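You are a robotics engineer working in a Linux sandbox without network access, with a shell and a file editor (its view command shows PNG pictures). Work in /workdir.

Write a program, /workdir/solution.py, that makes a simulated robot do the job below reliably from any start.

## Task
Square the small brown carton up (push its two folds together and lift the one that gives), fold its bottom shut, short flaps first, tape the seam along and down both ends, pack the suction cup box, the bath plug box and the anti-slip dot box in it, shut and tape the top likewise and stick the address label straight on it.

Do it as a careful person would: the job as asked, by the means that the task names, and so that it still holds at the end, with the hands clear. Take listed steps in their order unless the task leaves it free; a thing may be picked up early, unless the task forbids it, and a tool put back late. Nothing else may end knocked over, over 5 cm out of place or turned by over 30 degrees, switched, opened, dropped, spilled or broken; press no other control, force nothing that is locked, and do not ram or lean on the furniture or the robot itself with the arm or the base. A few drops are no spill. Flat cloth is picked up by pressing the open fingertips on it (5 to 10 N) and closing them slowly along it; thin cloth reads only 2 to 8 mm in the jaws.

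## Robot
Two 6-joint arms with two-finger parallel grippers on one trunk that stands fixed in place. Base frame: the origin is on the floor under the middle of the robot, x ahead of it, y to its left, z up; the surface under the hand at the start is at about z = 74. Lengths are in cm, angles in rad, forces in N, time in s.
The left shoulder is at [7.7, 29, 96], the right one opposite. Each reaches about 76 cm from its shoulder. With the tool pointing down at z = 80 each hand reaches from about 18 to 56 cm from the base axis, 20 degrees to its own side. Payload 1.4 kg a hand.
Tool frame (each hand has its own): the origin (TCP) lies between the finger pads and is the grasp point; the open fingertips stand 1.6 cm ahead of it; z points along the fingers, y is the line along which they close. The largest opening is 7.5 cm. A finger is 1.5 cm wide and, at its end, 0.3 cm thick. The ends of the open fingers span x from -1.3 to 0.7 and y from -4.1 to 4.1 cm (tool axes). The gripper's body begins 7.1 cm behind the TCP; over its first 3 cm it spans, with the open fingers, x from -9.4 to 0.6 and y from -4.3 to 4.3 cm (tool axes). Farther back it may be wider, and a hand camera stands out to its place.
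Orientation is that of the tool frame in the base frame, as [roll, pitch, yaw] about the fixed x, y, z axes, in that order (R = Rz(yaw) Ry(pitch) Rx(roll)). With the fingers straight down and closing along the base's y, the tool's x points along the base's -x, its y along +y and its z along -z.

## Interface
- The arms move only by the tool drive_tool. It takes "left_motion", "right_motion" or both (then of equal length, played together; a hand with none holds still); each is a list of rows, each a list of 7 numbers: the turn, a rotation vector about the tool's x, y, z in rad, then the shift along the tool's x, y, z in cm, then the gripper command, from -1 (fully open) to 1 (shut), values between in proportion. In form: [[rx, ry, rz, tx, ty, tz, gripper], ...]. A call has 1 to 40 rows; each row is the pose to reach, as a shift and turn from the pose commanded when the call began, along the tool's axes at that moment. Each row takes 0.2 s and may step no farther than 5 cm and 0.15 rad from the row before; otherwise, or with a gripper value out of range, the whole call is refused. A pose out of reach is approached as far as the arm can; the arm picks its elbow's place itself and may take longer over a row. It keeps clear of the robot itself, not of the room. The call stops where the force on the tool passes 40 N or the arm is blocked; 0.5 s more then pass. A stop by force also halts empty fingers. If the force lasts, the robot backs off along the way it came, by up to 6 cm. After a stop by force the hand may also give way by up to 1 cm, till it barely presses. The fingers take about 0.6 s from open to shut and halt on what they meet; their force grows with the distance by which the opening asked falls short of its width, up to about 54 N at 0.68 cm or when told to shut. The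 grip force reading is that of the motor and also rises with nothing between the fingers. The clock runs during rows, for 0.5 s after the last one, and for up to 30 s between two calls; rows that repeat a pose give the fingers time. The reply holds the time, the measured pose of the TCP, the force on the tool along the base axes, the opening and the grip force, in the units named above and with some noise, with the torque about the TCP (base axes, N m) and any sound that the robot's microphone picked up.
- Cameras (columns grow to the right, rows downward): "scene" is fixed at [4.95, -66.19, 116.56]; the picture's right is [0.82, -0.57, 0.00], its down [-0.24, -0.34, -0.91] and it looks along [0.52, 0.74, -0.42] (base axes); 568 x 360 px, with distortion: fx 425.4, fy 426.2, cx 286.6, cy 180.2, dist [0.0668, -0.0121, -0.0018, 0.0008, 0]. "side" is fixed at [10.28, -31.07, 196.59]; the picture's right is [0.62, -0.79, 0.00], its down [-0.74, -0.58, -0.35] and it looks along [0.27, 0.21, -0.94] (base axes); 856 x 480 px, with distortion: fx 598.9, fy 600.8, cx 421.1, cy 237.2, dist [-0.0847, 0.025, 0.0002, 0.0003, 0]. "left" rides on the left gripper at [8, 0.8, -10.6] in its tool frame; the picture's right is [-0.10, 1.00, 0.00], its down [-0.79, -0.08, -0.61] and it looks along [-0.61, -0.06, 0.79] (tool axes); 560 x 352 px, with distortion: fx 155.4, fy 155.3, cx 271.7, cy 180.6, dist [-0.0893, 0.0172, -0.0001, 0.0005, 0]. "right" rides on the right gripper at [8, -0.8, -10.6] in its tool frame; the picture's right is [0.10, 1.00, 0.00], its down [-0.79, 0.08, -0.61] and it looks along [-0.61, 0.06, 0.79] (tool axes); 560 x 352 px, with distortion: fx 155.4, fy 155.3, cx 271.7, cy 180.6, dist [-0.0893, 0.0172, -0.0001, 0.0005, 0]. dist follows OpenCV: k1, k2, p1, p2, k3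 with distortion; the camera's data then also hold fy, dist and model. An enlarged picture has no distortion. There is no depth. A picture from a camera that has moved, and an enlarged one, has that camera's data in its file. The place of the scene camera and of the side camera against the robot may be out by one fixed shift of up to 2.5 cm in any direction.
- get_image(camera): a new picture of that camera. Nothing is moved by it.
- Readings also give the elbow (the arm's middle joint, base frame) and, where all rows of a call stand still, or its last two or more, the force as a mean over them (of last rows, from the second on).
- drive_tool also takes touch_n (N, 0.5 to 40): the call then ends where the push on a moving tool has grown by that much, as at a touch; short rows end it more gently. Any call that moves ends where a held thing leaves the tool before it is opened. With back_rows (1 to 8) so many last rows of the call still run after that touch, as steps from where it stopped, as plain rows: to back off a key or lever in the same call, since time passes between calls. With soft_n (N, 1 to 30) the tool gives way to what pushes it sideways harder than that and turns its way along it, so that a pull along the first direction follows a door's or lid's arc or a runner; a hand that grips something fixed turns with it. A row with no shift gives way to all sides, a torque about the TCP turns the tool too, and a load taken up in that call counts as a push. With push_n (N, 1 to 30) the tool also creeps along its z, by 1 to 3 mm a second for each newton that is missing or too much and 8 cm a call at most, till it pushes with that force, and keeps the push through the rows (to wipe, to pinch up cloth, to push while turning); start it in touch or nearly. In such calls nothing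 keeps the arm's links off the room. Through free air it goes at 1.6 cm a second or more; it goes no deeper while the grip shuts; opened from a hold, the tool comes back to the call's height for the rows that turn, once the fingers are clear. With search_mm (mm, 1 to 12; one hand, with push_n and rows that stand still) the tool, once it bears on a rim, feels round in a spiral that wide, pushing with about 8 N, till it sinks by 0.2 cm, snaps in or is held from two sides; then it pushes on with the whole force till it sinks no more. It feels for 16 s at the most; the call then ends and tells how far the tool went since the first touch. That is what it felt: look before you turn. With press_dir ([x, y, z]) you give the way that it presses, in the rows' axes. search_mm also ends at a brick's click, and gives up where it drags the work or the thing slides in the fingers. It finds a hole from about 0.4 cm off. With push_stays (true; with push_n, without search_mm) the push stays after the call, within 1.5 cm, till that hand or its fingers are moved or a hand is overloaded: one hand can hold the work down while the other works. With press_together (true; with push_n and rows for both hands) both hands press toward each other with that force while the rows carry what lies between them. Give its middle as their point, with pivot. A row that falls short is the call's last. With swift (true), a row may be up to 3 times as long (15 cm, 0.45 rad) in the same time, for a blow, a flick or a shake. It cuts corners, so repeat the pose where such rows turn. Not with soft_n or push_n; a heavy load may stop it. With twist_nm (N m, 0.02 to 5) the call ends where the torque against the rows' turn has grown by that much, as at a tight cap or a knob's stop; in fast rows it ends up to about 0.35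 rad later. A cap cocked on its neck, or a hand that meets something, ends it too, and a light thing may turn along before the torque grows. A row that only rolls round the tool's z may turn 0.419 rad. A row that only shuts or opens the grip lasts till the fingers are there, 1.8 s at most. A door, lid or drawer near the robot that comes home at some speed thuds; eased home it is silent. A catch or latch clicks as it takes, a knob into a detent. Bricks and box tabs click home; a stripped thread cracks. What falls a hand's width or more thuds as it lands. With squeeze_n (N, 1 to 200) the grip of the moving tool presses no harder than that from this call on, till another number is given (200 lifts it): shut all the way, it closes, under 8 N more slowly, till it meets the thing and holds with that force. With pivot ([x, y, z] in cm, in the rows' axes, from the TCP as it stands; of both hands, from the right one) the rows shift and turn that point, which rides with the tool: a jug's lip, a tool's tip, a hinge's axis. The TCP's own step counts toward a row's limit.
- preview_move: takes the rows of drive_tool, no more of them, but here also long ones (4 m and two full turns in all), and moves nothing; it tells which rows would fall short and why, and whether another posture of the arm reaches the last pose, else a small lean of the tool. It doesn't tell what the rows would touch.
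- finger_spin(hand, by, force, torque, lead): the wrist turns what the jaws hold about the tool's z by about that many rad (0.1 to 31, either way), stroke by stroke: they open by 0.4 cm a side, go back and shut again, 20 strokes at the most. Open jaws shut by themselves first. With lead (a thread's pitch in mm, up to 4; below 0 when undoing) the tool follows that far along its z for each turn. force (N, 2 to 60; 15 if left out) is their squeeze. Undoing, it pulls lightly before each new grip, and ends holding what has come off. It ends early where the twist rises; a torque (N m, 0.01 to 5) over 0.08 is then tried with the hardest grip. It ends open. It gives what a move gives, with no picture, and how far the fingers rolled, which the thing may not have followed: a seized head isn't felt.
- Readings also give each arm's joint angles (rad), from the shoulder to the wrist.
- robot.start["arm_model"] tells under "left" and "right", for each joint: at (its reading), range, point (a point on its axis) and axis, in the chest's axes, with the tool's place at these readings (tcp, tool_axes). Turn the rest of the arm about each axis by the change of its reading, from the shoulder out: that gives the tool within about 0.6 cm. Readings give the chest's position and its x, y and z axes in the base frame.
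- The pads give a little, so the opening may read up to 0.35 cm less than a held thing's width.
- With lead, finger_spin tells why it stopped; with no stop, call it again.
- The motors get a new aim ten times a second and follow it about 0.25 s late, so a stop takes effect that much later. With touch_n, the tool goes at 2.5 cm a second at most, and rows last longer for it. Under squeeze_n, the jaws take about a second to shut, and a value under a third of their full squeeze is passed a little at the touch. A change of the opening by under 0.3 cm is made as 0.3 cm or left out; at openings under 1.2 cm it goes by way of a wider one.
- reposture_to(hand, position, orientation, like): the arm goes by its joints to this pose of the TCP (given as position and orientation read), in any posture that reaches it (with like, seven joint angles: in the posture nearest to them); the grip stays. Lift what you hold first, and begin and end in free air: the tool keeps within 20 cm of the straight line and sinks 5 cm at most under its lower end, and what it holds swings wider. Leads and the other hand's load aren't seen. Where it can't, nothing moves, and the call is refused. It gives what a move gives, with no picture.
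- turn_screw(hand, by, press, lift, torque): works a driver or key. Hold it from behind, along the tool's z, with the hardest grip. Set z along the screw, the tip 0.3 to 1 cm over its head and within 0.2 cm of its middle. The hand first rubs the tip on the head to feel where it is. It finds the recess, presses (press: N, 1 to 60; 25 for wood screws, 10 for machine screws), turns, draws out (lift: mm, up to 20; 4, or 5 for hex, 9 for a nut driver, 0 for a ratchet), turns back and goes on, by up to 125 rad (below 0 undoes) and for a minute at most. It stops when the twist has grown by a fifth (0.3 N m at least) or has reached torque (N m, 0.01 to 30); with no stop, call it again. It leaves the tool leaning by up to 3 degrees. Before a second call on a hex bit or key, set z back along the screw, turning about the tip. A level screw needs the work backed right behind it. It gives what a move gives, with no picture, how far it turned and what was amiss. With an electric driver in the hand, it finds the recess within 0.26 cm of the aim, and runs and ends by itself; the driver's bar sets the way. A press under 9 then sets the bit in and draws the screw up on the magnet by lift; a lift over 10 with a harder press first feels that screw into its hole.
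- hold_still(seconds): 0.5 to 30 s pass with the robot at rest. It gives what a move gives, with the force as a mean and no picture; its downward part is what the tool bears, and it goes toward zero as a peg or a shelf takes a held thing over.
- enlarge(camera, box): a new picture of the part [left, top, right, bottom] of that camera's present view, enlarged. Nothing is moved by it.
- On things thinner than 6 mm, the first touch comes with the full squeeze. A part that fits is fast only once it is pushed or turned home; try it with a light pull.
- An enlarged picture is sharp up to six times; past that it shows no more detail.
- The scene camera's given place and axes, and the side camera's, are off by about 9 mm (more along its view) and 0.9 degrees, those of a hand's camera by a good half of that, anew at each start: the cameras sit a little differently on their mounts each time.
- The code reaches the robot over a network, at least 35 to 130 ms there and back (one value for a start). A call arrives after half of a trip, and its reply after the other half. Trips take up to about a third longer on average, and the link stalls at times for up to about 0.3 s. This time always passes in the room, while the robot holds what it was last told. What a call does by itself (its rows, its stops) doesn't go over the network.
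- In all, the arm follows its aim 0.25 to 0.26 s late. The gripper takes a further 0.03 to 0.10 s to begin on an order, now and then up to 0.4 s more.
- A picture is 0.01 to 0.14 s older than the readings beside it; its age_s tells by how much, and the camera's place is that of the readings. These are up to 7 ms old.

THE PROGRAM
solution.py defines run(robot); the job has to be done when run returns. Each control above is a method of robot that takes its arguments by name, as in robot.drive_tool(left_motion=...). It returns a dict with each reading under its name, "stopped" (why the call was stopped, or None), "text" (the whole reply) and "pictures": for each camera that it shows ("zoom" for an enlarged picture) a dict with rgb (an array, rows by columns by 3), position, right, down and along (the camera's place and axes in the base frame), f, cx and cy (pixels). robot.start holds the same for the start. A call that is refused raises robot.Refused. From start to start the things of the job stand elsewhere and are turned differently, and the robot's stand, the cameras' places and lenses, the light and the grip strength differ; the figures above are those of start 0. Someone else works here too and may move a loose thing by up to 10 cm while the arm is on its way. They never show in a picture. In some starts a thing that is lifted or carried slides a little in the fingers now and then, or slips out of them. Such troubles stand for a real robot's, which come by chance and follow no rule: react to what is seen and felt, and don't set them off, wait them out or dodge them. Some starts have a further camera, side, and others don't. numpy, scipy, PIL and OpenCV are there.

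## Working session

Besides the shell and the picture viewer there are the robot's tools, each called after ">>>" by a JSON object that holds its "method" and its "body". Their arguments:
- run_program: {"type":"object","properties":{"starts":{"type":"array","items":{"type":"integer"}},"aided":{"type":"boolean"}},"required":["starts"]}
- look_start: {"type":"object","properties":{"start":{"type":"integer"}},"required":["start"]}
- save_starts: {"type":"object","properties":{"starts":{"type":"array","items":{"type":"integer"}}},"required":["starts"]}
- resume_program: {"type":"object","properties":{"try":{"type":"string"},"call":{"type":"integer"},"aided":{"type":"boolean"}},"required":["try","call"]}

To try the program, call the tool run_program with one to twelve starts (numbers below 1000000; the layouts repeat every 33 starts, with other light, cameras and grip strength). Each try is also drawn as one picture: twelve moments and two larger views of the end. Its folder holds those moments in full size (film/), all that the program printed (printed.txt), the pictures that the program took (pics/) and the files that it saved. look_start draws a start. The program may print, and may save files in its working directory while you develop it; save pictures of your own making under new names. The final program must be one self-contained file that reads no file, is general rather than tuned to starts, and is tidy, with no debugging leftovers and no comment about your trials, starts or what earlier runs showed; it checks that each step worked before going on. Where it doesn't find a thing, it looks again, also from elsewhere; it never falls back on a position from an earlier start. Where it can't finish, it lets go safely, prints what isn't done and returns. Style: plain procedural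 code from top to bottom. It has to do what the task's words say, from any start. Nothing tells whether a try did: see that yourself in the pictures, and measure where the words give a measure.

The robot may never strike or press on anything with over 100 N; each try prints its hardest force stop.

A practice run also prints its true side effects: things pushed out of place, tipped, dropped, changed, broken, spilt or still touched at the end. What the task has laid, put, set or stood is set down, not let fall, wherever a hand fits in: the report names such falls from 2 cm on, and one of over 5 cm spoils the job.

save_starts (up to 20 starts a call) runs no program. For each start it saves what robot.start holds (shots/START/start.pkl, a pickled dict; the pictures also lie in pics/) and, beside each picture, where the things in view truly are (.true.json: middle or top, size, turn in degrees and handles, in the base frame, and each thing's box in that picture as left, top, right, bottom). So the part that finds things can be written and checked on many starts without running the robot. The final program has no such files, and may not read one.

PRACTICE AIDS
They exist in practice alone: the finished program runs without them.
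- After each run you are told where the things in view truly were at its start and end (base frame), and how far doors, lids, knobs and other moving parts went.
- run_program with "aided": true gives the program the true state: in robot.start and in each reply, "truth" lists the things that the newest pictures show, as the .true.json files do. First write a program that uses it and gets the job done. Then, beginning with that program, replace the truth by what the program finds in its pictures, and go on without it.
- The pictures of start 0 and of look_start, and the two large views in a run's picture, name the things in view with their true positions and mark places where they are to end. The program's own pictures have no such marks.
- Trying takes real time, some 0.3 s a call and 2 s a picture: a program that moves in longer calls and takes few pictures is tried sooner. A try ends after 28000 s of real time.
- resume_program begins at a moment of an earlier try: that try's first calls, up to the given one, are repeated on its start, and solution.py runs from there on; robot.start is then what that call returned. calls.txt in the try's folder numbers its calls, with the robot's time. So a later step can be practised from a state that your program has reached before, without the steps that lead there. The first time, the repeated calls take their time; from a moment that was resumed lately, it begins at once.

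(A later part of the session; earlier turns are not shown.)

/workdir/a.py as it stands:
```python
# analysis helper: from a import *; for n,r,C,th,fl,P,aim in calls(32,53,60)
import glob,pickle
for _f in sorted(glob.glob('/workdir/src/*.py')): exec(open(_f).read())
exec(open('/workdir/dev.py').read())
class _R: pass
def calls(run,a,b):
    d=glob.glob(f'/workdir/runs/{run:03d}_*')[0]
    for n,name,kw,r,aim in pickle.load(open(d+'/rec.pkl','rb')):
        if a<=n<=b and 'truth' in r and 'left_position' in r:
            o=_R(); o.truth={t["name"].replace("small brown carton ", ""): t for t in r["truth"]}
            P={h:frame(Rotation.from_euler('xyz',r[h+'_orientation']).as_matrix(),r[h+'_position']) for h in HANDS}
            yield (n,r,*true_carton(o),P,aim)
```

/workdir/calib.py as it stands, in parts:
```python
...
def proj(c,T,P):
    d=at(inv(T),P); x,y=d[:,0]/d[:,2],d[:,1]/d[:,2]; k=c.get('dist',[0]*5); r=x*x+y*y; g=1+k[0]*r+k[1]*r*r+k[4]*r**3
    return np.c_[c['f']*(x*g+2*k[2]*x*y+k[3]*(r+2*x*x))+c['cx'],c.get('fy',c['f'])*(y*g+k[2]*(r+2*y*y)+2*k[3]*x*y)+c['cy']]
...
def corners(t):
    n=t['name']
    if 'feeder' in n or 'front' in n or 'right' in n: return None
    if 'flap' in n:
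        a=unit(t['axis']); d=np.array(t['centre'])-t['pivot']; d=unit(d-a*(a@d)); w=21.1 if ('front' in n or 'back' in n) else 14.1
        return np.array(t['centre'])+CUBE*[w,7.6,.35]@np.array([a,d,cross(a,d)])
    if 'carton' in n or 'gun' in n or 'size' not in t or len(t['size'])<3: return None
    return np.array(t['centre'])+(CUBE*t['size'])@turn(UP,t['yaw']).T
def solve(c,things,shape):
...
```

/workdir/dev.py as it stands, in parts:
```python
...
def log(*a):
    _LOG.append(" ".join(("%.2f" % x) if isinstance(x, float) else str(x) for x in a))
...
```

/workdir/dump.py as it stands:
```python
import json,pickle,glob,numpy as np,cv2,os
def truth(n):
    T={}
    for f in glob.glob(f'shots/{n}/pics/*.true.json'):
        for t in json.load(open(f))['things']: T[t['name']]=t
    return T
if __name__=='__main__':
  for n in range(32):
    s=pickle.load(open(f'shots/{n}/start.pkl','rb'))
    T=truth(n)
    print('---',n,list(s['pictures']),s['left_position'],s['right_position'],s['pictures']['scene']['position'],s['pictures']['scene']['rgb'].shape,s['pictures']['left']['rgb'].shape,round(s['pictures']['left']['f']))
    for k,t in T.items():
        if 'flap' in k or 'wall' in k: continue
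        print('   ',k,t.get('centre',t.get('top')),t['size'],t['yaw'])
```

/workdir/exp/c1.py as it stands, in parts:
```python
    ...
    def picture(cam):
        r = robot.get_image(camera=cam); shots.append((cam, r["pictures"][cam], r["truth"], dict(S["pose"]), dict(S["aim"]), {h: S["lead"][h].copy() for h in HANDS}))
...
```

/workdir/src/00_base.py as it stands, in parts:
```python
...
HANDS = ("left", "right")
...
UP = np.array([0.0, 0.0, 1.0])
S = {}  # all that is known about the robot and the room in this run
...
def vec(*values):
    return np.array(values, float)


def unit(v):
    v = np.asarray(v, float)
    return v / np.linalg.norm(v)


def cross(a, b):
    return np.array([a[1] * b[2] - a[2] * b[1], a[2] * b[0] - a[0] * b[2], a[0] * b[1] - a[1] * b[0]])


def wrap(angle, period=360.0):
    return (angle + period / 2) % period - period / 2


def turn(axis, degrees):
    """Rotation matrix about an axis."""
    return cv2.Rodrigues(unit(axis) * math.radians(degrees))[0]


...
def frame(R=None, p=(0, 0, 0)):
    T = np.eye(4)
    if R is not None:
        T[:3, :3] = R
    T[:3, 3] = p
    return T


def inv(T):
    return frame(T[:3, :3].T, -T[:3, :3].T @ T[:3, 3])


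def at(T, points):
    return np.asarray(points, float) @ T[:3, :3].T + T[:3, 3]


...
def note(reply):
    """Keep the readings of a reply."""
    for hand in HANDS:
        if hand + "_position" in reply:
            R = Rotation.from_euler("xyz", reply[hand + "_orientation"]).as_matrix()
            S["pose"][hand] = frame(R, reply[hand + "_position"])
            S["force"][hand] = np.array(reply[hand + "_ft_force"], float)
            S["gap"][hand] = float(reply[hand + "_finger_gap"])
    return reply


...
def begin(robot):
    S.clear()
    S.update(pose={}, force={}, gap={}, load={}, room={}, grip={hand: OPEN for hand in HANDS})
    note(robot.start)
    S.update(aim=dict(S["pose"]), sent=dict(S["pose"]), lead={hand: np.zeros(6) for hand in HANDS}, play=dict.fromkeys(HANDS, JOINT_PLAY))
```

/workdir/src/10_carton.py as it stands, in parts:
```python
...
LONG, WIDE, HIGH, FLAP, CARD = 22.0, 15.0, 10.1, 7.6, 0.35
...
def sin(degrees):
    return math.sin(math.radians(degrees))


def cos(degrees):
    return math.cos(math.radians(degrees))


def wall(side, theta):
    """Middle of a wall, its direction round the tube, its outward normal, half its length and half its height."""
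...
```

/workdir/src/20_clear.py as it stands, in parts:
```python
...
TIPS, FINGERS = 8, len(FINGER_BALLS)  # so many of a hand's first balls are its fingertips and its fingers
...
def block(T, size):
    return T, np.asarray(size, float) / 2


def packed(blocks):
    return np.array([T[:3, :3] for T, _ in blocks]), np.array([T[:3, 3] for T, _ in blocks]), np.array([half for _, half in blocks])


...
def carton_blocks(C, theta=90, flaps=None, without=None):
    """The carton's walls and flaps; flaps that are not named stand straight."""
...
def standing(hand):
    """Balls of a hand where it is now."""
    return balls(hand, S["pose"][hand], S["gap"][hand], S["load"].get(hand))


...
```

View /workdir/v/m.jpg

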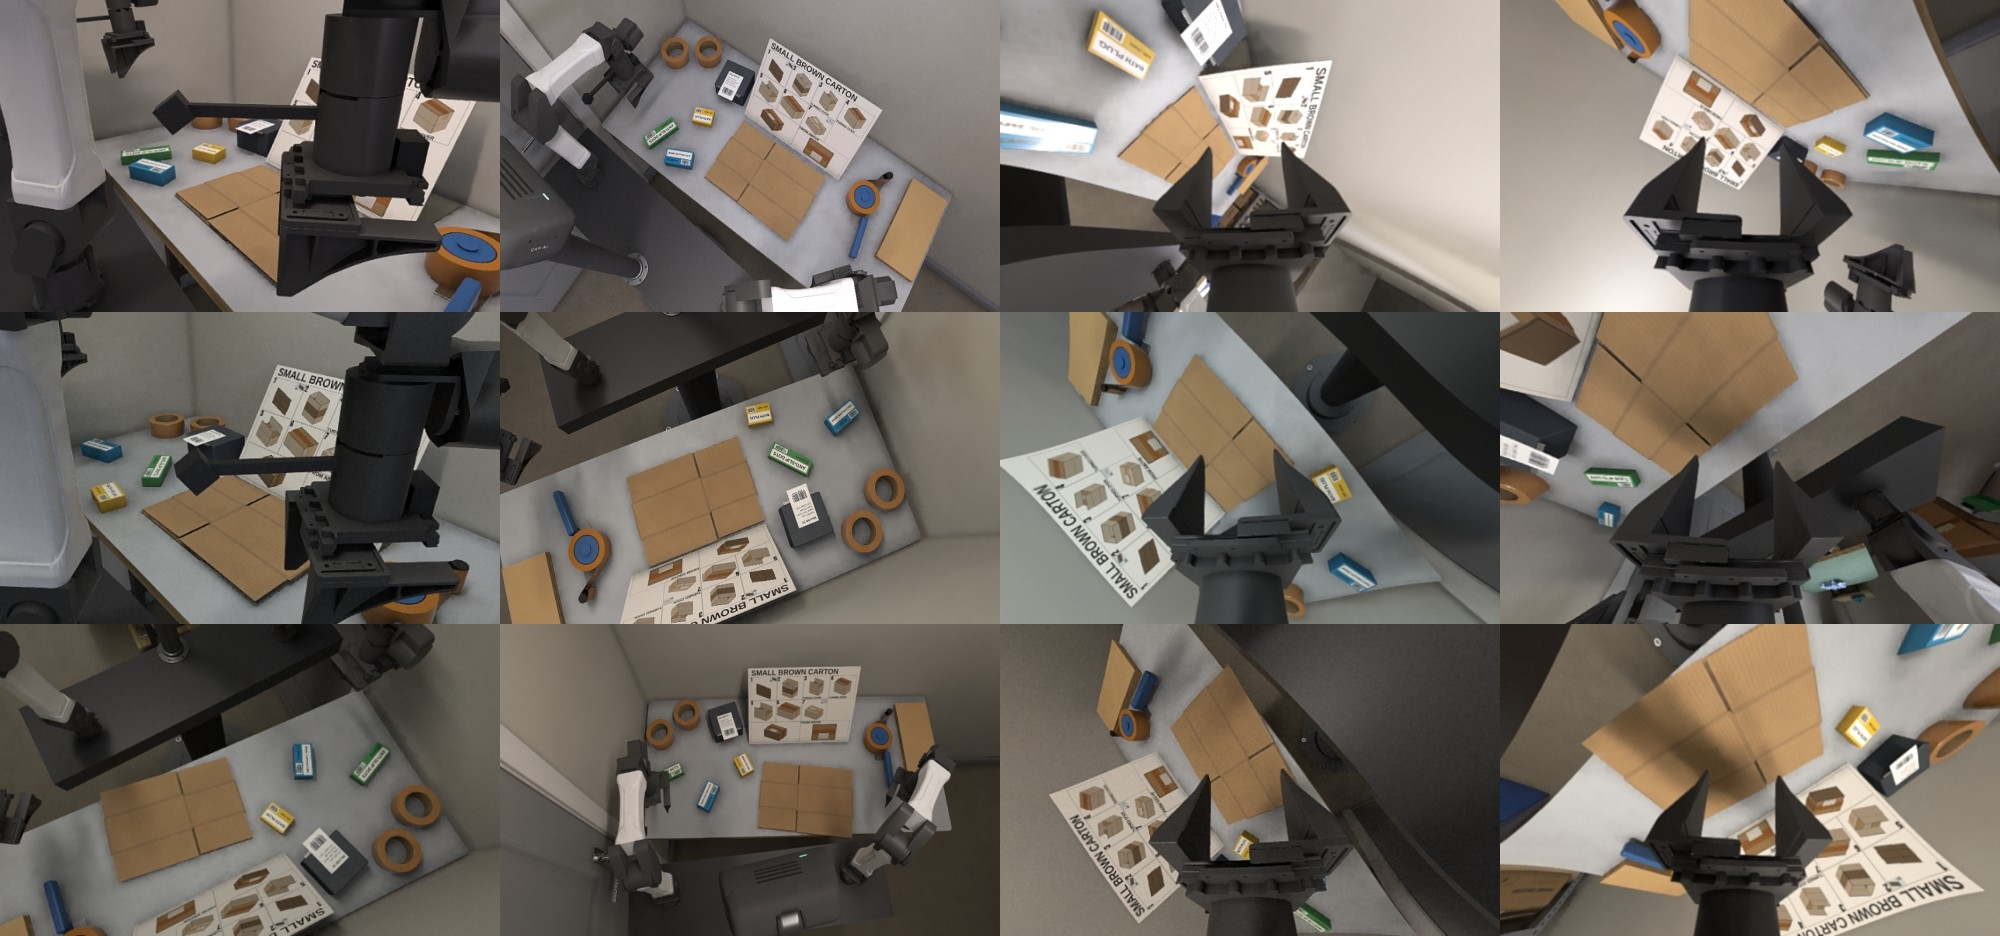

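```bash
cd /workdir && cat > k11.py <<'E'
from calib import *
# colour statistics of the things, from the start pictures
import collections
st=collections.defaultdict(list)
def balance(rgb):
    f=cv2.GaussianBlur(rgb.astype(np.float32),(0,0),.7); s=f[::4,::4].reshape(-1,3); l=np.log(s+8); 
    g=s[(np.ptp(l,axis=1)<.3)&(s.max(1)<250)]; g=g[g.sum(1)>np.percentile(g.sum(1),65)]
    return f/np.median(g,axis=0),np.median(g,axis=0)
W=[]
for n in range(32):
    s=pickle.load(open(f'shots/{n}/start.pkl','rb'))
    for cam,c in s['pictures'].items():
        th=json.load(open(f'shots/{n}/pics/000_{cam}.true.json'))['things']; o=solve(c,th,c['rgb'].shape)
        if o is None or o[3]<14: continue
        im,w=balance(c['rgb']); W.append(w)
        for t in th:
            if 'box' not in t or corners(t) is None: continue
            P=corners(t); u=proj(c,o[1],P)
            if np.abs(np.r_[u.min(0),u.max(0)]-t['box']).max()>2: continue
            m=np.zeros(im.shape[:2],np.uint8); cv2.fillConvexPoly(m,cv2.convexHull(u.round().astype(np.int32)),1); m=cv2.erode(m,np.ones((3,3)))
            px=im[m>0]
            if len(px)<20: continue
            l=np.log(px+.05); a,b=l[:,0]-l[:,1],l[:,2]-l[:,1]; sat=np.hypot(a,b); k=sat>=np.percentile(sat,70 if 'box' in t['name'] else 0)
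            st['card' if 'flap' in t['name'] else t['name']].append((np.degrees(np.arctan2(np.median(b[k]),np.median(a[k])))%360,np.median(sat[k]),np.median(px[k].mean(1))))
for k,v in st.items(): print(k,len(v),'\n',np.percentile(v,[1,10,50,90,99],axis=0).T)
print(np.percentile(W,[1,50,99],axis=0))
E
python3 k11.py
```

```text
suction cup box 93 
 [[141.03 148.82 156.29 158.57 159.39]
 [  0.25   0.43   0.7    0.79   0.84]
 [  0.32   0.39   0.58   0.82   1.18]]
bath plug box 93 
 [[267.63 281.83 283.01 285.03 291.37]
 [  0.11   0.59   0.84   0.94   1.  ]
 [  0.38   0.47   0.68   0.95   1.58]]
anti-slip dot box 76 
 [[213.42 216.95 220.37 223.87 226.56]
 [  0.48   0.55   0.61   0.66   0.71]
 [  0.23   0.26   0.4    0.53   0.65]]
address label 83 
 [[ 17.47 104.03 136.33 300.94 318.68]
 [  0.01   0.01   0.02   0.05   0.08]
 [  1.03   1.18   1.38   1.58   1.75]]
card 328 
 [[300.68 302.59 304.49 306.62 317.66]
 [  0.08   0.31   0.35   0.39   0.4 ]
 [  0.32   0.57   0.72   0.9    1.02]]
[[107.79 100.04  87.13]
 [147.45 137.73 128.41]
 [192.1  180.63 176.6 ]]
```

```bash
cd /workdir && cat > src/30_sight.py <<'E'
# ---------------------------------------------------------------- seeing
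# A thing is a set of coloured blocks that depends on a few numbers; these are fitted to the edges in the pictures.

COLOURS = {  # hue, its spread, least and most saturation, in the plane of log(red / green) and log(blue / green)
    "card": (304.5, 14, 0.2, 0.56), "tape": (301, 11, 0.54, 2.0), "yellow": (283, 9, 0.5, 2.0),
    "green": (220, 25, 0.3, 2.0), "blue": (158, 13, 0.35, 2.0), "steel blue": (136, 12, 0.35, 2.0)}
CORNERS = np.array([(x, y, z) for x in (-1, 1) for y in (-1, 1) for z in (-1, 1)], float)
EDGES = [(i, j) for i in range(8) for j in range(i) if np.abs(CORNERS[i] - CORNERS[j]).sum() == 2]


def likeness(colours, kind):
    """From 0 to 1, how well white-balanced colours match a kind."""
    logs = np.log(colours + 0.05)
    red, blue, light = logs[..., 0] - logs[..., 1], logs[..., 2] - logs[..., 1], colours.mean(axis=-1)
    saturation = np.hypot(red, blue)
    if kind in COLOURS:
        hue, spread, least, most = COLOURS[kind]
        off = np.abs(wrap(np.degrees(np.arctan2(blue, red)) - hue))
        return np.clip(np.minimum(2 - 1.5 * off / spread, 0.5 + np.minimum(saturation - least, most - saturation) / 0.1), 0, 1)
    grey = np.clip(2.5 - saturation / 0.08, 0, 1)
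    return np.clip(2.5 - light / 0.18, 0, 1) if kind == "dark" else grey * np.clip(light / 0.2 - 2.2, 0, 1)


def make_view(camera, picture):
    """A picture with its white balanced, its camera's data and the arms as they stood."""
    rgb = cv2.GaussianBlur(np.asarray(picture["rgb"], np.float32), (0, 0), 0.7)
    some = rgb[::4, ::4].reshape(-1, 3)
    greys = some[(np.ptp(np.log(some + 8), axis=1) < 0.3) & (some.max(axis=1) < 250)]
    white = np.median(greys[greys.sum(axis=1) >= np.percentile(greys.sum(axis=1), 65)], axis=0) if len(greys) else vec(140, 140, 140)
    axes = Rotation.from_matrix(np.column_stack([picture[axis] for axis in ("right", "down", "along")])).as_matrix()
    view = dict(camera=camera, rgb=(rgb / white).astype(np.float32), T=frame(axes, picture["position"]), error=np.zeros(6),
                focus=vec(picture["f"], picture.get("fy", picture["f"])), middle=vec(picture["cx"], picture["cy"]),
                lens=np.asarray(picture.get("dist", np.zeros(5)), float), poses=dict(S["pose"]))
    view["pivot"] = S["pose"][camera][:3, 3] if camera in HANDS else view["T"][:3, 3]
    view["hidden"] = arms_in(view)
    return view


def camera_pose(view):
    R = cv2.Rodrigues(view["error"][:3])[0]
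    return frame(R @ view["T"][:3, :3], view["pivot"] + R @ (view["T"][:3, 3] - view["pivot"]) + view["error"][3:])


def project(view, points, T=None):
    """Pixels of points; those behind the camera or far outside its view get a place well off the picture."""
    d = at(inv(camera_pose(view) if T is None else T), points)
    depth = np.maximum(d[..., 2], 1e-3)
    x, y = d[..., 0] / depth, d[..., 1] / depth
    k1, k2, p1, p2, k3 = view["lens"]
    r = np.minimum(x * x + y * y, 9.0)
    scale = 1 + r * (k1 + r * (k2 + r * k3)) if view["camera"] in HANDS else 1 + np.minimum(r, 1) * (k1 + np.minimum(r, 1) * k2)
    bent = np.stack([x * scale + 2 * p1 * x * y + p2 * (r + 2 * x * x), y * scale + p1 * (r + 2 * y * y) + 2 * p2 * x * y], axis=-1)
    return np.clip(bent * view["focus"] + view["middle"], -5e3, 5e3)


def arms_in(view):
    """Mask of the picture where the robot and what it holds may be."""
    mask = np.zeros(view["rgb"].shape[:2], np.uint8)
    eye, ring = view["T"][:3, 3], np.array([(cos(a), sin(a)) for a in range(0, 360, 30)])
    for hand in HANDS:
        B = standing(hand)
        groups = [np.arange(0, FINGERS, 2), np.arange(1, FINGERS, 2)] + [[i] for i in range(FINGERS, len(B))]
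        for group in groups:
            outline = []
            for ball in B[group]:
                to = ball[:3] - eye
                if to @ view["T"][:3, 2] > ball[3] + 1:
                    side = unit(cross(to, view["T"][:3, 1]))
                    radius = ball[3] + (0.25 if hand == view["camera"] else 1.5)
                    outline.append(project(view, ball[:3] + radius * ring @ np.array([side, unit(cross(to, side))]), view["T"]))
            if outline:
                cv2.fillConvexPoly(mask, cv2.convexHull(np.vstack(outline).astype(np.int32)), 1)
    return mask


def colours_at(view, pixels):
    """Colours at pixels, and whether each of these lies in the picture and is not hidden by the robot."""
    flat = pixels.reshape(-1, 2).astype(np.float32)
    flat = np.vstack([flat, np.zeros((-len(flat) % 256, 2), np.float32)]).reshape(-1, 256, 2)
    count = pixels[..., 0].size
    colours = cv2.remap(view["rgb"], flat, None, cv2.INTER_LINEAR, borderMode=cv2.BORDER_REPLICATE).reshape(-1, 3)[:count]
    hidden = cv2.remap(view["hidden"], flat, None, cv2.INTER_NEAREST, borderValue=1).ravel()[:count]
    return colours.reshape(*pixels.shape[:-1], 3), hidden.reshape(pixels.shape[:-1]) == 0


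def first_hit(eye, points, blocks):
    """For the rays from the eye through points: the first block met (-1 for none), its distance and its face's normal."""
    R, p, half = blocks
    rays = (points - eye) / np.linalg.norm(points - eye, axis=1)[:, None]
    origin, way = np.einsum("bi,bij->bj", eye - p, R)[:, None], rays @ R + 1e-12
    middle, width = -origin / way, half[:, None] / np.abs(way)
    enter, leave = (middle - width).max(axis=2), (middle + width).min(axis=2)
    enter = np.where((enter < leave) & (enter > 0), enter, np.inf)
    which, each = enter.argmin(axis=0), np.arange(len(points))
    distance, face = enter[which, each], (middle - width)[which, each].argmax(axis=1)
    return np.where(np.isfinite(distance), which, -1), distance, R[which, :, face]


def parts_of(name, numbers=None):
    thing = S["things"][name]
    return thing["shape"](thing["numbers"] if numbers is None else numbers)


def edge_points(parts):
    """Points on the blocks' edges: the block of each, and its place and its edge's direction in that block's frame."""
    owners, places, ways = [], [], []
    for index, (_, half, _) in enumerate(parts):
        for i, j in EDGES:
            a, b = CORNERS[i] * half, CORNERS[j] * half
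            length = np.abs(a - b).sum()
            count = int(min(length / 1.3, 4 * math.sqrt(length) - 2) + 0.3)
            places += [a + (b - a) * (k + 0.5) / count for k in range(count)]
            owners += [index] * count
            ways += [(b - a) / length] * count
    return np.array(owners), np.array(places), np.array(ways)


def placed(parts, owners, places):
    R, p, _ = packed(parts)
    return np.einsum("nij,nj->ni", R[owners], places) + p[owners]


def find_edges(view, parts, samples, others, reach):
    """Look across a thing's visible edges for their place in a picture, up to `reach` pixels away.

    Gives the samples used, their normals in the picture, where along these the edges lie, and a weight for each."""
    owners, places, ways = samples
    eye, P = camera_pose(view)[:3, 3], placed(parts, owners, places)
    across = np.cross(np.einsum("nij,nj->ni", packed(parts)[0][owners], ways), P - eye)
    distance = np.linalg.norm(P - eye, axis=1)
    across *= (distance / view["focus"][0] / (np.linalg.norm(across, axis=1) + 1e-9))[:, None]
    blocks, use = packed(parts + others), np.flatnonzero(colours_at(view, project(view, P))[1])
    (a, far_a, face_a), (b, far_b, face_b) = (first_hit(eye, P[use] + across[use] * side, blocks) for side in (0.4, -0.4))
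    flip = far_b < far_a
    inner, outer = np.where(flip, b, a), np.where(flip, a, b)
    seen = (inner >= 0) & (inner < len(parts)) & (np.abs(np.minimum(far_a, far_b) - distance[use]) < 0.45)
    across[use[~flip]] *= -1
    use, inner, outer, near, far = use[seen], inner[seen], outer[seen], np.minimum(far_a, far_b)[seen], np.maximum(far_a, far_b)[seen]
    kinds = np.array([kind for _, _, kind in parts + others] + [""])
    beyond, far_beyond, face_beyond = first_hit(eye, P[use] + across[use] * 2.5, blocks)
    _, _, face_within = first_hit(eye, P[use] - across[use] * 2.5, blocks)
    outline = (kinds[outer] != kinds[inner]) & (kinds[beyond] != kinds[inner])
    crease = (kinds[beyond] == kinds[inner]) & (np.abs((face_beyond * face_within).sum(axis=1)) < 0.8) & (np.abs((face_a * face_b).sum(axis=1)) < 0.8)[seen]
    step = (kinds[outer] == kinds[inner]) & (kinds[beyond] == kinds[inner]) & (far - near > 2)
    use, inner, outline = (v[outline | crease | step] for v in (use, inner, outline))
    if not len(use):
        return use, np.zeros((0, 2)), np.zeros(0), np.zeros(0), outline
    pixels = project(view, P[use])
    tangents = project(view, P[use] + 0.02 * np.einsum("nij,nj->ni", packed(parts)[0][owners[use]], ways[use])) - pixels
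    tangents /= np.linalg.norm(tangents, axis=1)[:, None] + 1e-12
    normals = tangents[:, ::-1] * vec(1, -1)
    normals *= np.sign((normals * (project(view, P[use] + across[use]) - pixels)).sum(axis=1))[:, None]
    offsets = np.arange(-reach - 3, reach + 4)
    colours, shown = colours_at(view, pixels[:, None, None] + normals[:, None, None] * offsets[:, None, None] + tangents[:, None, None] * vec(-1.5, 0, 1.5)[:, None])
    colours, shown = colours.mean(axis=2), shown.all(axis=2)
    like = np.zeros(shown.shape)
    for kind in set(kinds[inner]):
        like[kinds[inner] == kind] = likeness(colours[kinds[inner] == kind], kind)
    contrast = np.linalg.norm(np.sqrt(colours[:, 2:]) - np.sqrt(colours[:, :-2]), axis=2)
    before, here, after = contrast[:, 1:-3], contrast[:, 2:-2], contrast[:, 3:-1]
    inside, outside = np.maximum(like[:, :-6], like[:, 1:-5]), like[:, 6:]
    worth = here / (here + 0.05) * (here >= before) * (here > after) * (here > 0.015) * shown[:, :-6] * shown[:, 6:]
    worth *= np.where(outline[:, None], inside * (1 - 0.85 * outside), 0.4 * inside * outside)
    best = (worth / (1 + (offsets[3:-3] / reach) ** 2)).argmax(axis=1)
    each = np.arange(len(use))
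    before, here, after = before[each, best], here[each, best], after[each, best]
    found = offsets[3:-3][best] + 0.5 * (before - after) / np.minimum(before - 2 * here + after, -1e-6)
    return use, normals, (normals * pixels).sum(axis=1) + found, worth[each, best], outline


def camera_spread(view):
    return np.r_[np.radians([3.0] * 3), [0.45] * 3] if view["camera"] in HANDS else np.r_[np.radians([0.7] * 3), [1.5] * 3]


def fit(views, names, reaches=(14, 9, 6, 4, 3), still=()):
    """Adjust the named things (but for the `still` ones) and the cameras' errors to the edges in the views.

    Gives, for each thing, the share of its visible outline that was found, and how many points that outline has."""
    things, free = S["things"], [name for name in names if name not in still]
    owners = [things[name] for name in free] + views
    keys = ["numbers"] * len(free) + ["error"] * len(views)
    starts = np.cumsum([0] + [len(owner[key]) for owner, key in zip(owners, keys)])
    expected = np.concatenate([things[name]["numbers"] for name in free] + [view.get("expected", np.zeros(6)) for view in views])
    spread = np.concatenate([things[name]["spread"] for name in free] + [view.get("spread", camera_spread(view)) for view in views])
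    samples = {name: edge_points(parts_of(name)) for name in names}
    for reach in reaches:
        parts, rows, misses, weights = {name: parts_of(name) for name in things}, [], [], []
        tally = {name: np.zeros(2) for name in names}
        for name in names:
            P, slopes = placed(parts[name], *samples[name][:2]), []
            for i in range(len(things[name]["numbers"]) if name in free else 0):
                nudged = things[name]["numbers"] + 0.01 * np.eye(len(things[name]["numbers"]))[i]
                slopes.append((placed(parts_of(name, nudged), *samples[name][:2]) - P) / 0.01)
            others = [part for key, more in parts.items() if key != name for part in more]
            for k, view in enumerate(views):
                use, normals, found, worth, outline = find_edges(view, parts[name], samples[name], others, reach)
                here = (normals * project(view, P[use])).sum(axis=1)
                pull = np.column_stack([((normals * project(view, P[use] + 0.01 * axis)).sum(axis=1) - here) / 0.01 for axis in np.eye(3)])
                row = np.zeros((len(use), starts[-1]))
                for i, slope in enumerate(slopes):
                    row[:, starts[free.index(name)] + i] = (pull * slope[use]).sum(axis=1)
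                first = starts[len(free) + k]
                row[:, first:first + 6] = -np.hstack([np.cross(P[use] - view["pivot"] - view["error"][3:], pull), pull])
                rows, misses, weights = rows + [row], misses + [found - here], weights + [worth]
                tally[name] += ((np.abs(found - here) < 2) & (worth > 0.15))[outline].sum(), outline.sum()
        J, miss, weight = np.vstack(rows), np.concatenate(misses), np.concatenate(weights)
        now, step = np.concatenate([owner[key] for owner, key in zip(owners, keys)]), np.zeros(starts[-1])
        for scale in (0.6, 0.4, 0.25, 0.2, 0.2):
            w = weight / (1 + ((miss - J @ step) / (scale * reach)) ** 2) ** 2 / (reach / 2.5) ** 2
            normal = (J.T * w) @ J + np.diag(spread ** -2.0)
            step = np.linalg.solve(normal, (J.T * w) @ miss + (expected - now) / spread ** 2)
        doubt = np.sqrt(np.diag(np.linalg.inv(normal)))
        for i, (owner, key) in enumerate(zip(owners, keys)):
            owner[key] = (now + step)[starts[i]:starts[i + 1]]
            owner["doubt"] = doubt[starts[i]:starts[i + 1]]
    return {name: (hit / max(total, 1), total) for name, (hit, total) in tally.items()}
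E
cat > src/35_things.py <<'E'
# ---------------------------------------------------------------- the things on the table

TABLE = 74.0
GOODS = {"suction cup box": ("blue", (10, 5.2, 3.6)), "bath plug box": ("yellow", (7.5, 5.5, 3)), "anti-slip dot box": ("green", (13, 4.5, 2.6))}


def on_table(numbers, height=0.0):
    """Frame for the numbers x, y and turn."""
    return frame(turn(UP, numbers[2]), (numbers[0], numbers[1], TABLE + height))


def coloured(blocks, kind):
    return [(T, half, kind) for T, half in blocks]


def disc(T, radius, height):
    """A twelve-sided stand-in for a cylinder."""
    return [block(T @ frame(turn(UP, a)), (1.977 * radius, 0.53 * radius, height)) for a in range(0, 180, 30)]


def box_shape(kind, size):
    return lambda numbers: coloured([block(on_table(numbers, size[2] / 2), size)], kind)


def lying_frame(numbers, theta):
    """Frame of a carton that lies on its front wall, whose middle is at x, y; the turn is that of its top end."""
    R = turn(UP, numbers[2]) @ np.column_stack([-UP, (0, 1, 0), (1, 0, 0)])
    return frame(R, vec(numbers[0], numbers[1], TABLE + CARD / 2) - R @ wall("front", theta)[0])


def lying_shape(numbers):
    return coloured(carton_blocks(lying_frame(numbers, numbers[3]), numbers[3]), "card")


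def add_thing(name, shape, numbers, spread):
    S["things"][name] = dict(shape=shape, numbers=np.array(numbers, float), spread=np.array(spread, float))
E
python3 - <<'E'
s=open('/workdir/src/20_clear.py').read()
s=s.replace("return np.array([T[:3, :3] for T, _ in blocks]), np.array([T[:3, 3] for T, _ in blocks]), np.array([half for _, half in blocks])","return np.array([b[0][:3, :3] for b in blocks]), np.array([b[0][:3, 3] for b in blocks]), np.array([b[1] for b in blocks])")
open('/workdir/src/20_clear.py','w').write(s)
s=open('/workdir/src/00_base.py').read()
s=s.replace("load={}, room={},","load={}, room={}, things={},")
open('/workdir/src/00_base.py','w').write(s)
E
cat > vis.py <<'E'
from a import *
import json
from dump import truth
def draw(view,names=None,reach=4,z=2):
    im=np.clip(view['rgb'][:,:,::-1]*150,0,255).astype(np.uint8); im[view['hidden']>0]=im[view['hidden']>0]//2+np.array([60,0,60],np.uint8)
    im=cv2.resize(im,None,fx=z,fy=z,interpolation=cv2.INTER_CUBIC); parts={n:parts_of(n) for n in S['things']}
    for n in names or parts:
        sm=edge_points(parts[n]); use,nor,found,w,out=find_edges(view,parts[n],sm,[p for k,m in parts.items() if k!=n for p in m],reach)
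        px=project(view,placed(parts[n],*sm[:2])[use]); d=found-(nor*px).sum(1)
        for p,e,ww,o in zip(px,d,w,out):
            cv2.circle(im,tuple(((p+.5)*z-.5).round().astype(int).tolist()),1+(z>2),((0,255,0) if o else (255,255,0)) if abs(e)<2 and ww>.1 else (0,0,255),-1)
    return im
def sheet(ims,cols=3,w=660,name='v/m.jpg'):
    ims=[cv2.resize(i,(w,w*5//8),interpolation=cv2.INTER_AREA) for i in ims]
    while len(ims)%cols: ims.append(np.zeros_like(ims[0]))
    cv2.imwrite(name,np.vstack([np.hstack(ims[i:i+cols]) for i in range(0,len(ims),cols)]),[1,88])
def true_things(T):
    S['things']={}
    for n,(k,size) in GOODS.items(): add_thing(n,box_shape(k,size),T[n]['centre'][:2]+[T[n]['yaw']],[2,2,10])
    ins=T['small brown carton inside']; yaw=ins['yaw']+90
    P=np.array([T['small brown carton left wall']['centre'][:2],T['small brown carton back wall']['centre'][:2]])
    C=lying_frame([0,0,yaw],2); Q=at(C,[wall('left',2)[0],wall('back',2)[0]])[:,:2]
    add_thing('carton',lying_shape,list((P-Q).mean(0))+[yaw,2],[2,2,10,1])
def set_pose(pose,gap=7.5):
    S.update(pose=dict(pose),gap=dict.fromkeys(HANDS,gap),load={})
E
cat > k12.py <<'E'
from vis import *
import time
out={}; ims=[]
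for st in (0,8,13):
    shots=pickle.load(open(f'runs/038_start{st}/shots.pkl','rb')); true_things(truth(st)); names=list(S['things'])
    for i,(cam,c,th,pose,aim,lead) in enumerate(shots):
        set_pose(pose); t=time.time(); v=make_view(cam,c); q=fit([v],names,(20,14,9,6,4,3,3),still=names)
        out[st,i]=(cam,pose,v['T'],camera_pose(v),v['doubt'],q['carton'])
        if i in (0,6,20): ims.append(draw(v))
        if st==0: print(cam,np.degrees(v['error'][:3]).round(1),v['error'][3:].round(1),'+-',np.degrees(v['doubt'][:3]).round(1),v['doubt'][3:].round(1),[round(x[0],2) for x in q.values()],'%.1fs'%(time.time()-t))
sheet(ims); pickle.dump(out,open('v/kin.pkl','wb'))
E
python3 k12.py
```

```text
scene [ 0.1 -0.1  0.6] [-0.5 -0.8  0.8] +- [0.4 0.4 0.3] [0.6 0.9 0.8] [np.float64(0.89), np.float64(0.0), np.float64(0.62), np.float64(0.96)] 0.2s
right [-0.   0.1 -0.2] [-0.   0.2  0. ] +- [0.5 0.6 0.4] [0.3 0.3 0.4] [np.float64(0.0), np.float64(0.0), np.float64(0.0), np.float64(0.99)] 0.1s
left [-1.9 -4.  -0.8] [-0.2 -0.1  0.2] +- [0.3 0.5 0.2] [0.2 0.2 0.3] [np.float64(0.46), np.float64(0.47), np.float64(0.11), np.float64(0.96)] 0.1s
side [-0.1 -0.1  0.1] [ 0.9 -0.5 -0.1] +- [0.4 0.4 0.1] [0.8 0.9 0.4] [np.float64(0.75), np.float64(0.67), np.float64(0.9), np.float64(0.99)] 0.2s
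left [-3.  -3.7 -1.1] [-0.4 -0.   0.8] +- [0.3 0.5 0.2] [0.2 0.1 0.2] [np.float64(0.65), np.float64(0.67), np.float64(0.0), np.float64(0.98)] 0.1s
left [-4.9 -1.4 -1.5] [-0.7 -0.5  0.6] +- [0.3 0.5 0.1] [0.2 0.2 0.1] [np.float64(0.75), np.float64(0.68), np.float64(0.88), np.float64(0.86)] 0.2s
left [-3.3 -0.5 -1. ] [0.2 0.2 0.6] +- [0.4 0.6 0.3] [0.4 0.2 0.3] [np.float64(0.35), np.float64(0.22), np.float64(0.0), np.float64(0.94)] 0.2s
left [0. 0. 0.] [0. 0. 0.] +- [3. 3. 3.] [0.4 0.4 0.4] [np.float64(0.0), np.float64(0.0), np.float64(0.0), np.float64(0.0)] 0.1s
left [0. 0. 0.] [0. 0. 0.] +- [3. 3. 3.] [0.4 0.4 0.4] [np.float64(0.0), np.float64(0.0), np.float64(0.0), np.float64(0.0)] 0.1s
left [-3.9  1.  -0.8] [-0.2 -0.3  0.8] +- [0.3 0.7 0.2] [0.3 0.2 0.1] [np.float64(0.74), np.float64(0.45), np.float64(0.86), np.float64(0.93)] 0.1s
left [-4.1  0.5 -0.6] [-0.  -0.6  0.4] +- [0.6 0.8 0.2] [0.3 0.2 0.1] [np.float64(0.68), np.float64(0.47), np.float64(1.0), np.float64(0.88)] 0.1s
left [-3.  -3.4 -1.5] [-0.8 -0.4  1. ] +- [0.3 0.6 0.2] [0.2 0.2 0.2] [np.float64(0.77), np.float64(0.6), np.float64(0.0), np.float64(0.96)] 0.1s
left [-3.6 -2.2 -0.9] [ 0.1 -0.1  0.3] +- [0.2 0.4 0.2] [0.1 0.1 0.1] [np.float64(0.75), np.float64(0.56), np.float64(0.0), np.float64(0.94)] 0.1s
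left [-4.  -3.7 -0.7] [-0.3 -0.2  0.3] +- [0.3 0.5 0.2] [0.2 0.1 0.1] [np.float64(0.68), np.float64(0.71), np.float64(0.92), np.float64(0.92)] 0.1s
left [-3.2 -3.3 -1.2] [-0.1  0.3  0.4] +- [0.3 0.7 0.2] [0.3 0.1 0.2] [np.float64(0.0), np.float64(0.83), np.float64(0.0), np.float64(0.97)] 0.1s
left [-2.9 -0.8 -0.7] [-0.1 -0.3  0.4] +- [0.5 0.6 0.2] [0.2 0.2 0.1] [np.float64(0.72), np.float64(0.5), np.float64(1.0), np.float64(0.79)] 0.1s
left [-5.3  1.2 -0.5] [-0.5 -0.3  0.5] +- [0.8 1.  0.4] [0.4 0.2 0.3] [np.float64(0.0), np.float64(0.0), np.float64(0.0), np.float64(0.65)] 0.1s
left [0. 0. 0.] [0. 0. 0.] +- [3. 3. 3.] [0.4 0.4 0.4] [np.float64(0.0), np.float64(0.0), np.float64(0.0), np.float64(0.0)] 0.1s
right [-1.3  0.4  0.6] [-0.1  0.3 -0.2] +- [0.4 0.6 0.2] [0.3 0.3 0.1] [np.float64(0.57), np.float64(0.31), np.float64(0.76), np.float64(1.0)] 0.1s
right [-0.9  0.5  1.2] [-0.2  0.2  0. ] +- [0.3 0.6 0.3] [0.2 0.3 0.1] [np.float64(0.57), np.float64(0.75), np.float64(0.0), np.float64(0.97)] 0.1s
right [-1.4 -0.9 -0.5] [ 0.1 -0.1 -0. ] +- [0.3 0.4 0.2] [0.2 0.2 0.1] [np.float64(0.68), np.float64(0.71), np.float64(0.85), np.float64(0.81)] 0.2s
right [-1.  -0.4  0.5] [-0.  -0.3 -0.5] +- [0.7 0.6 0.4] [0.3 0.3 0.3] [np.float64(0.0), np.float64(0.0), np.float64(0.0), np.float64(0.82)] 0.1s
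right [-1.4 -0.3  0.7] [ 0.5 -0.3 -0.4] +- [0.3 0.4 0.2] [0.1 0.1 0.1] [np.float64(0.0), np.float64(0.54), np.float64(0.0), np.float64(0.84)] 0.1s
right [-1.4  0.5  0.3] [-0.2  0.4 -0.3] +- [0.3 0.5 0.2] [0.2 0.2 0.2] [np.float64(0.36), np.float64(0.75), np.float64(0.59), np.float64(0.96)] 0.1s
right [-0.5  0.   0.7] [ 0.2  0.4 -0.2] +- [0.4 0.5 0.2] [0.1 0.1 0.2] [np.float64(0.61), np.float64(0.62), np.float64(0.8), np.float64(0.81)] 0.1s
right [-1.2  0.1  0.7] [ 0.1  0.1 -0.4] +- [0.5 0.8 0.2] [0.2 0.2 0.3] [np.float64(0.0), np.float64(0.75), np.float64(0.0), np.float64(0.9)] 0.1s
right [-0.8 -0.4  0.7] [ 0.6  0.1 -0.4] +- [0.2 0.3 0.1] [0.1 0.1 0.1] [np.float64(0.65), np.float64(0.75), np.float64(0.92), np.float64(0.9)] 0.1s
right [0. 0. 0.] [0. 0. 0.] +- [3. 3. 3.] [0.4 0.4 0.4] [np.float64(0.0), np.float64(0.0), np.float64(0.0), np.float64(0.0)] 0.1s
right [-0.9 -0.6  0.3] [ 0.5  0.1 -0.4] +- [0.3 0.6 0.2] [0.2 0.2 0.1] [np.float64(0.86), np.float64(0.0), np.float64(0.83), np.float64(0.87)] 0.1s
right [-0.5  0.9  0.4] [-0.2  0.2 -0.2] +- [0.3 0.6 0.3] [0.3 0.3 0.1] [np.float64(0.0), np.float64(0.71), np.float64(0.86), np.float64(0.92)] 0.1s
right [-0.9 -0.4  0.4] [ 0.  -0.3 -0.6] +- [0.5 0.5 0.2] [0.2 0.2 0.2] [np.float64(0.0), np.float64(0.0), np.float64(0.0), np.float64(0.95)] 0.1s
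right [0. 0. 0.] [0. 0. 0.] +- [3. 3. 3.] [0.4 0.4 0.4] [np.float64(0.0), np.float64(0.0), np.float64(0.0), np.float64(0.0)] 0.1s
```

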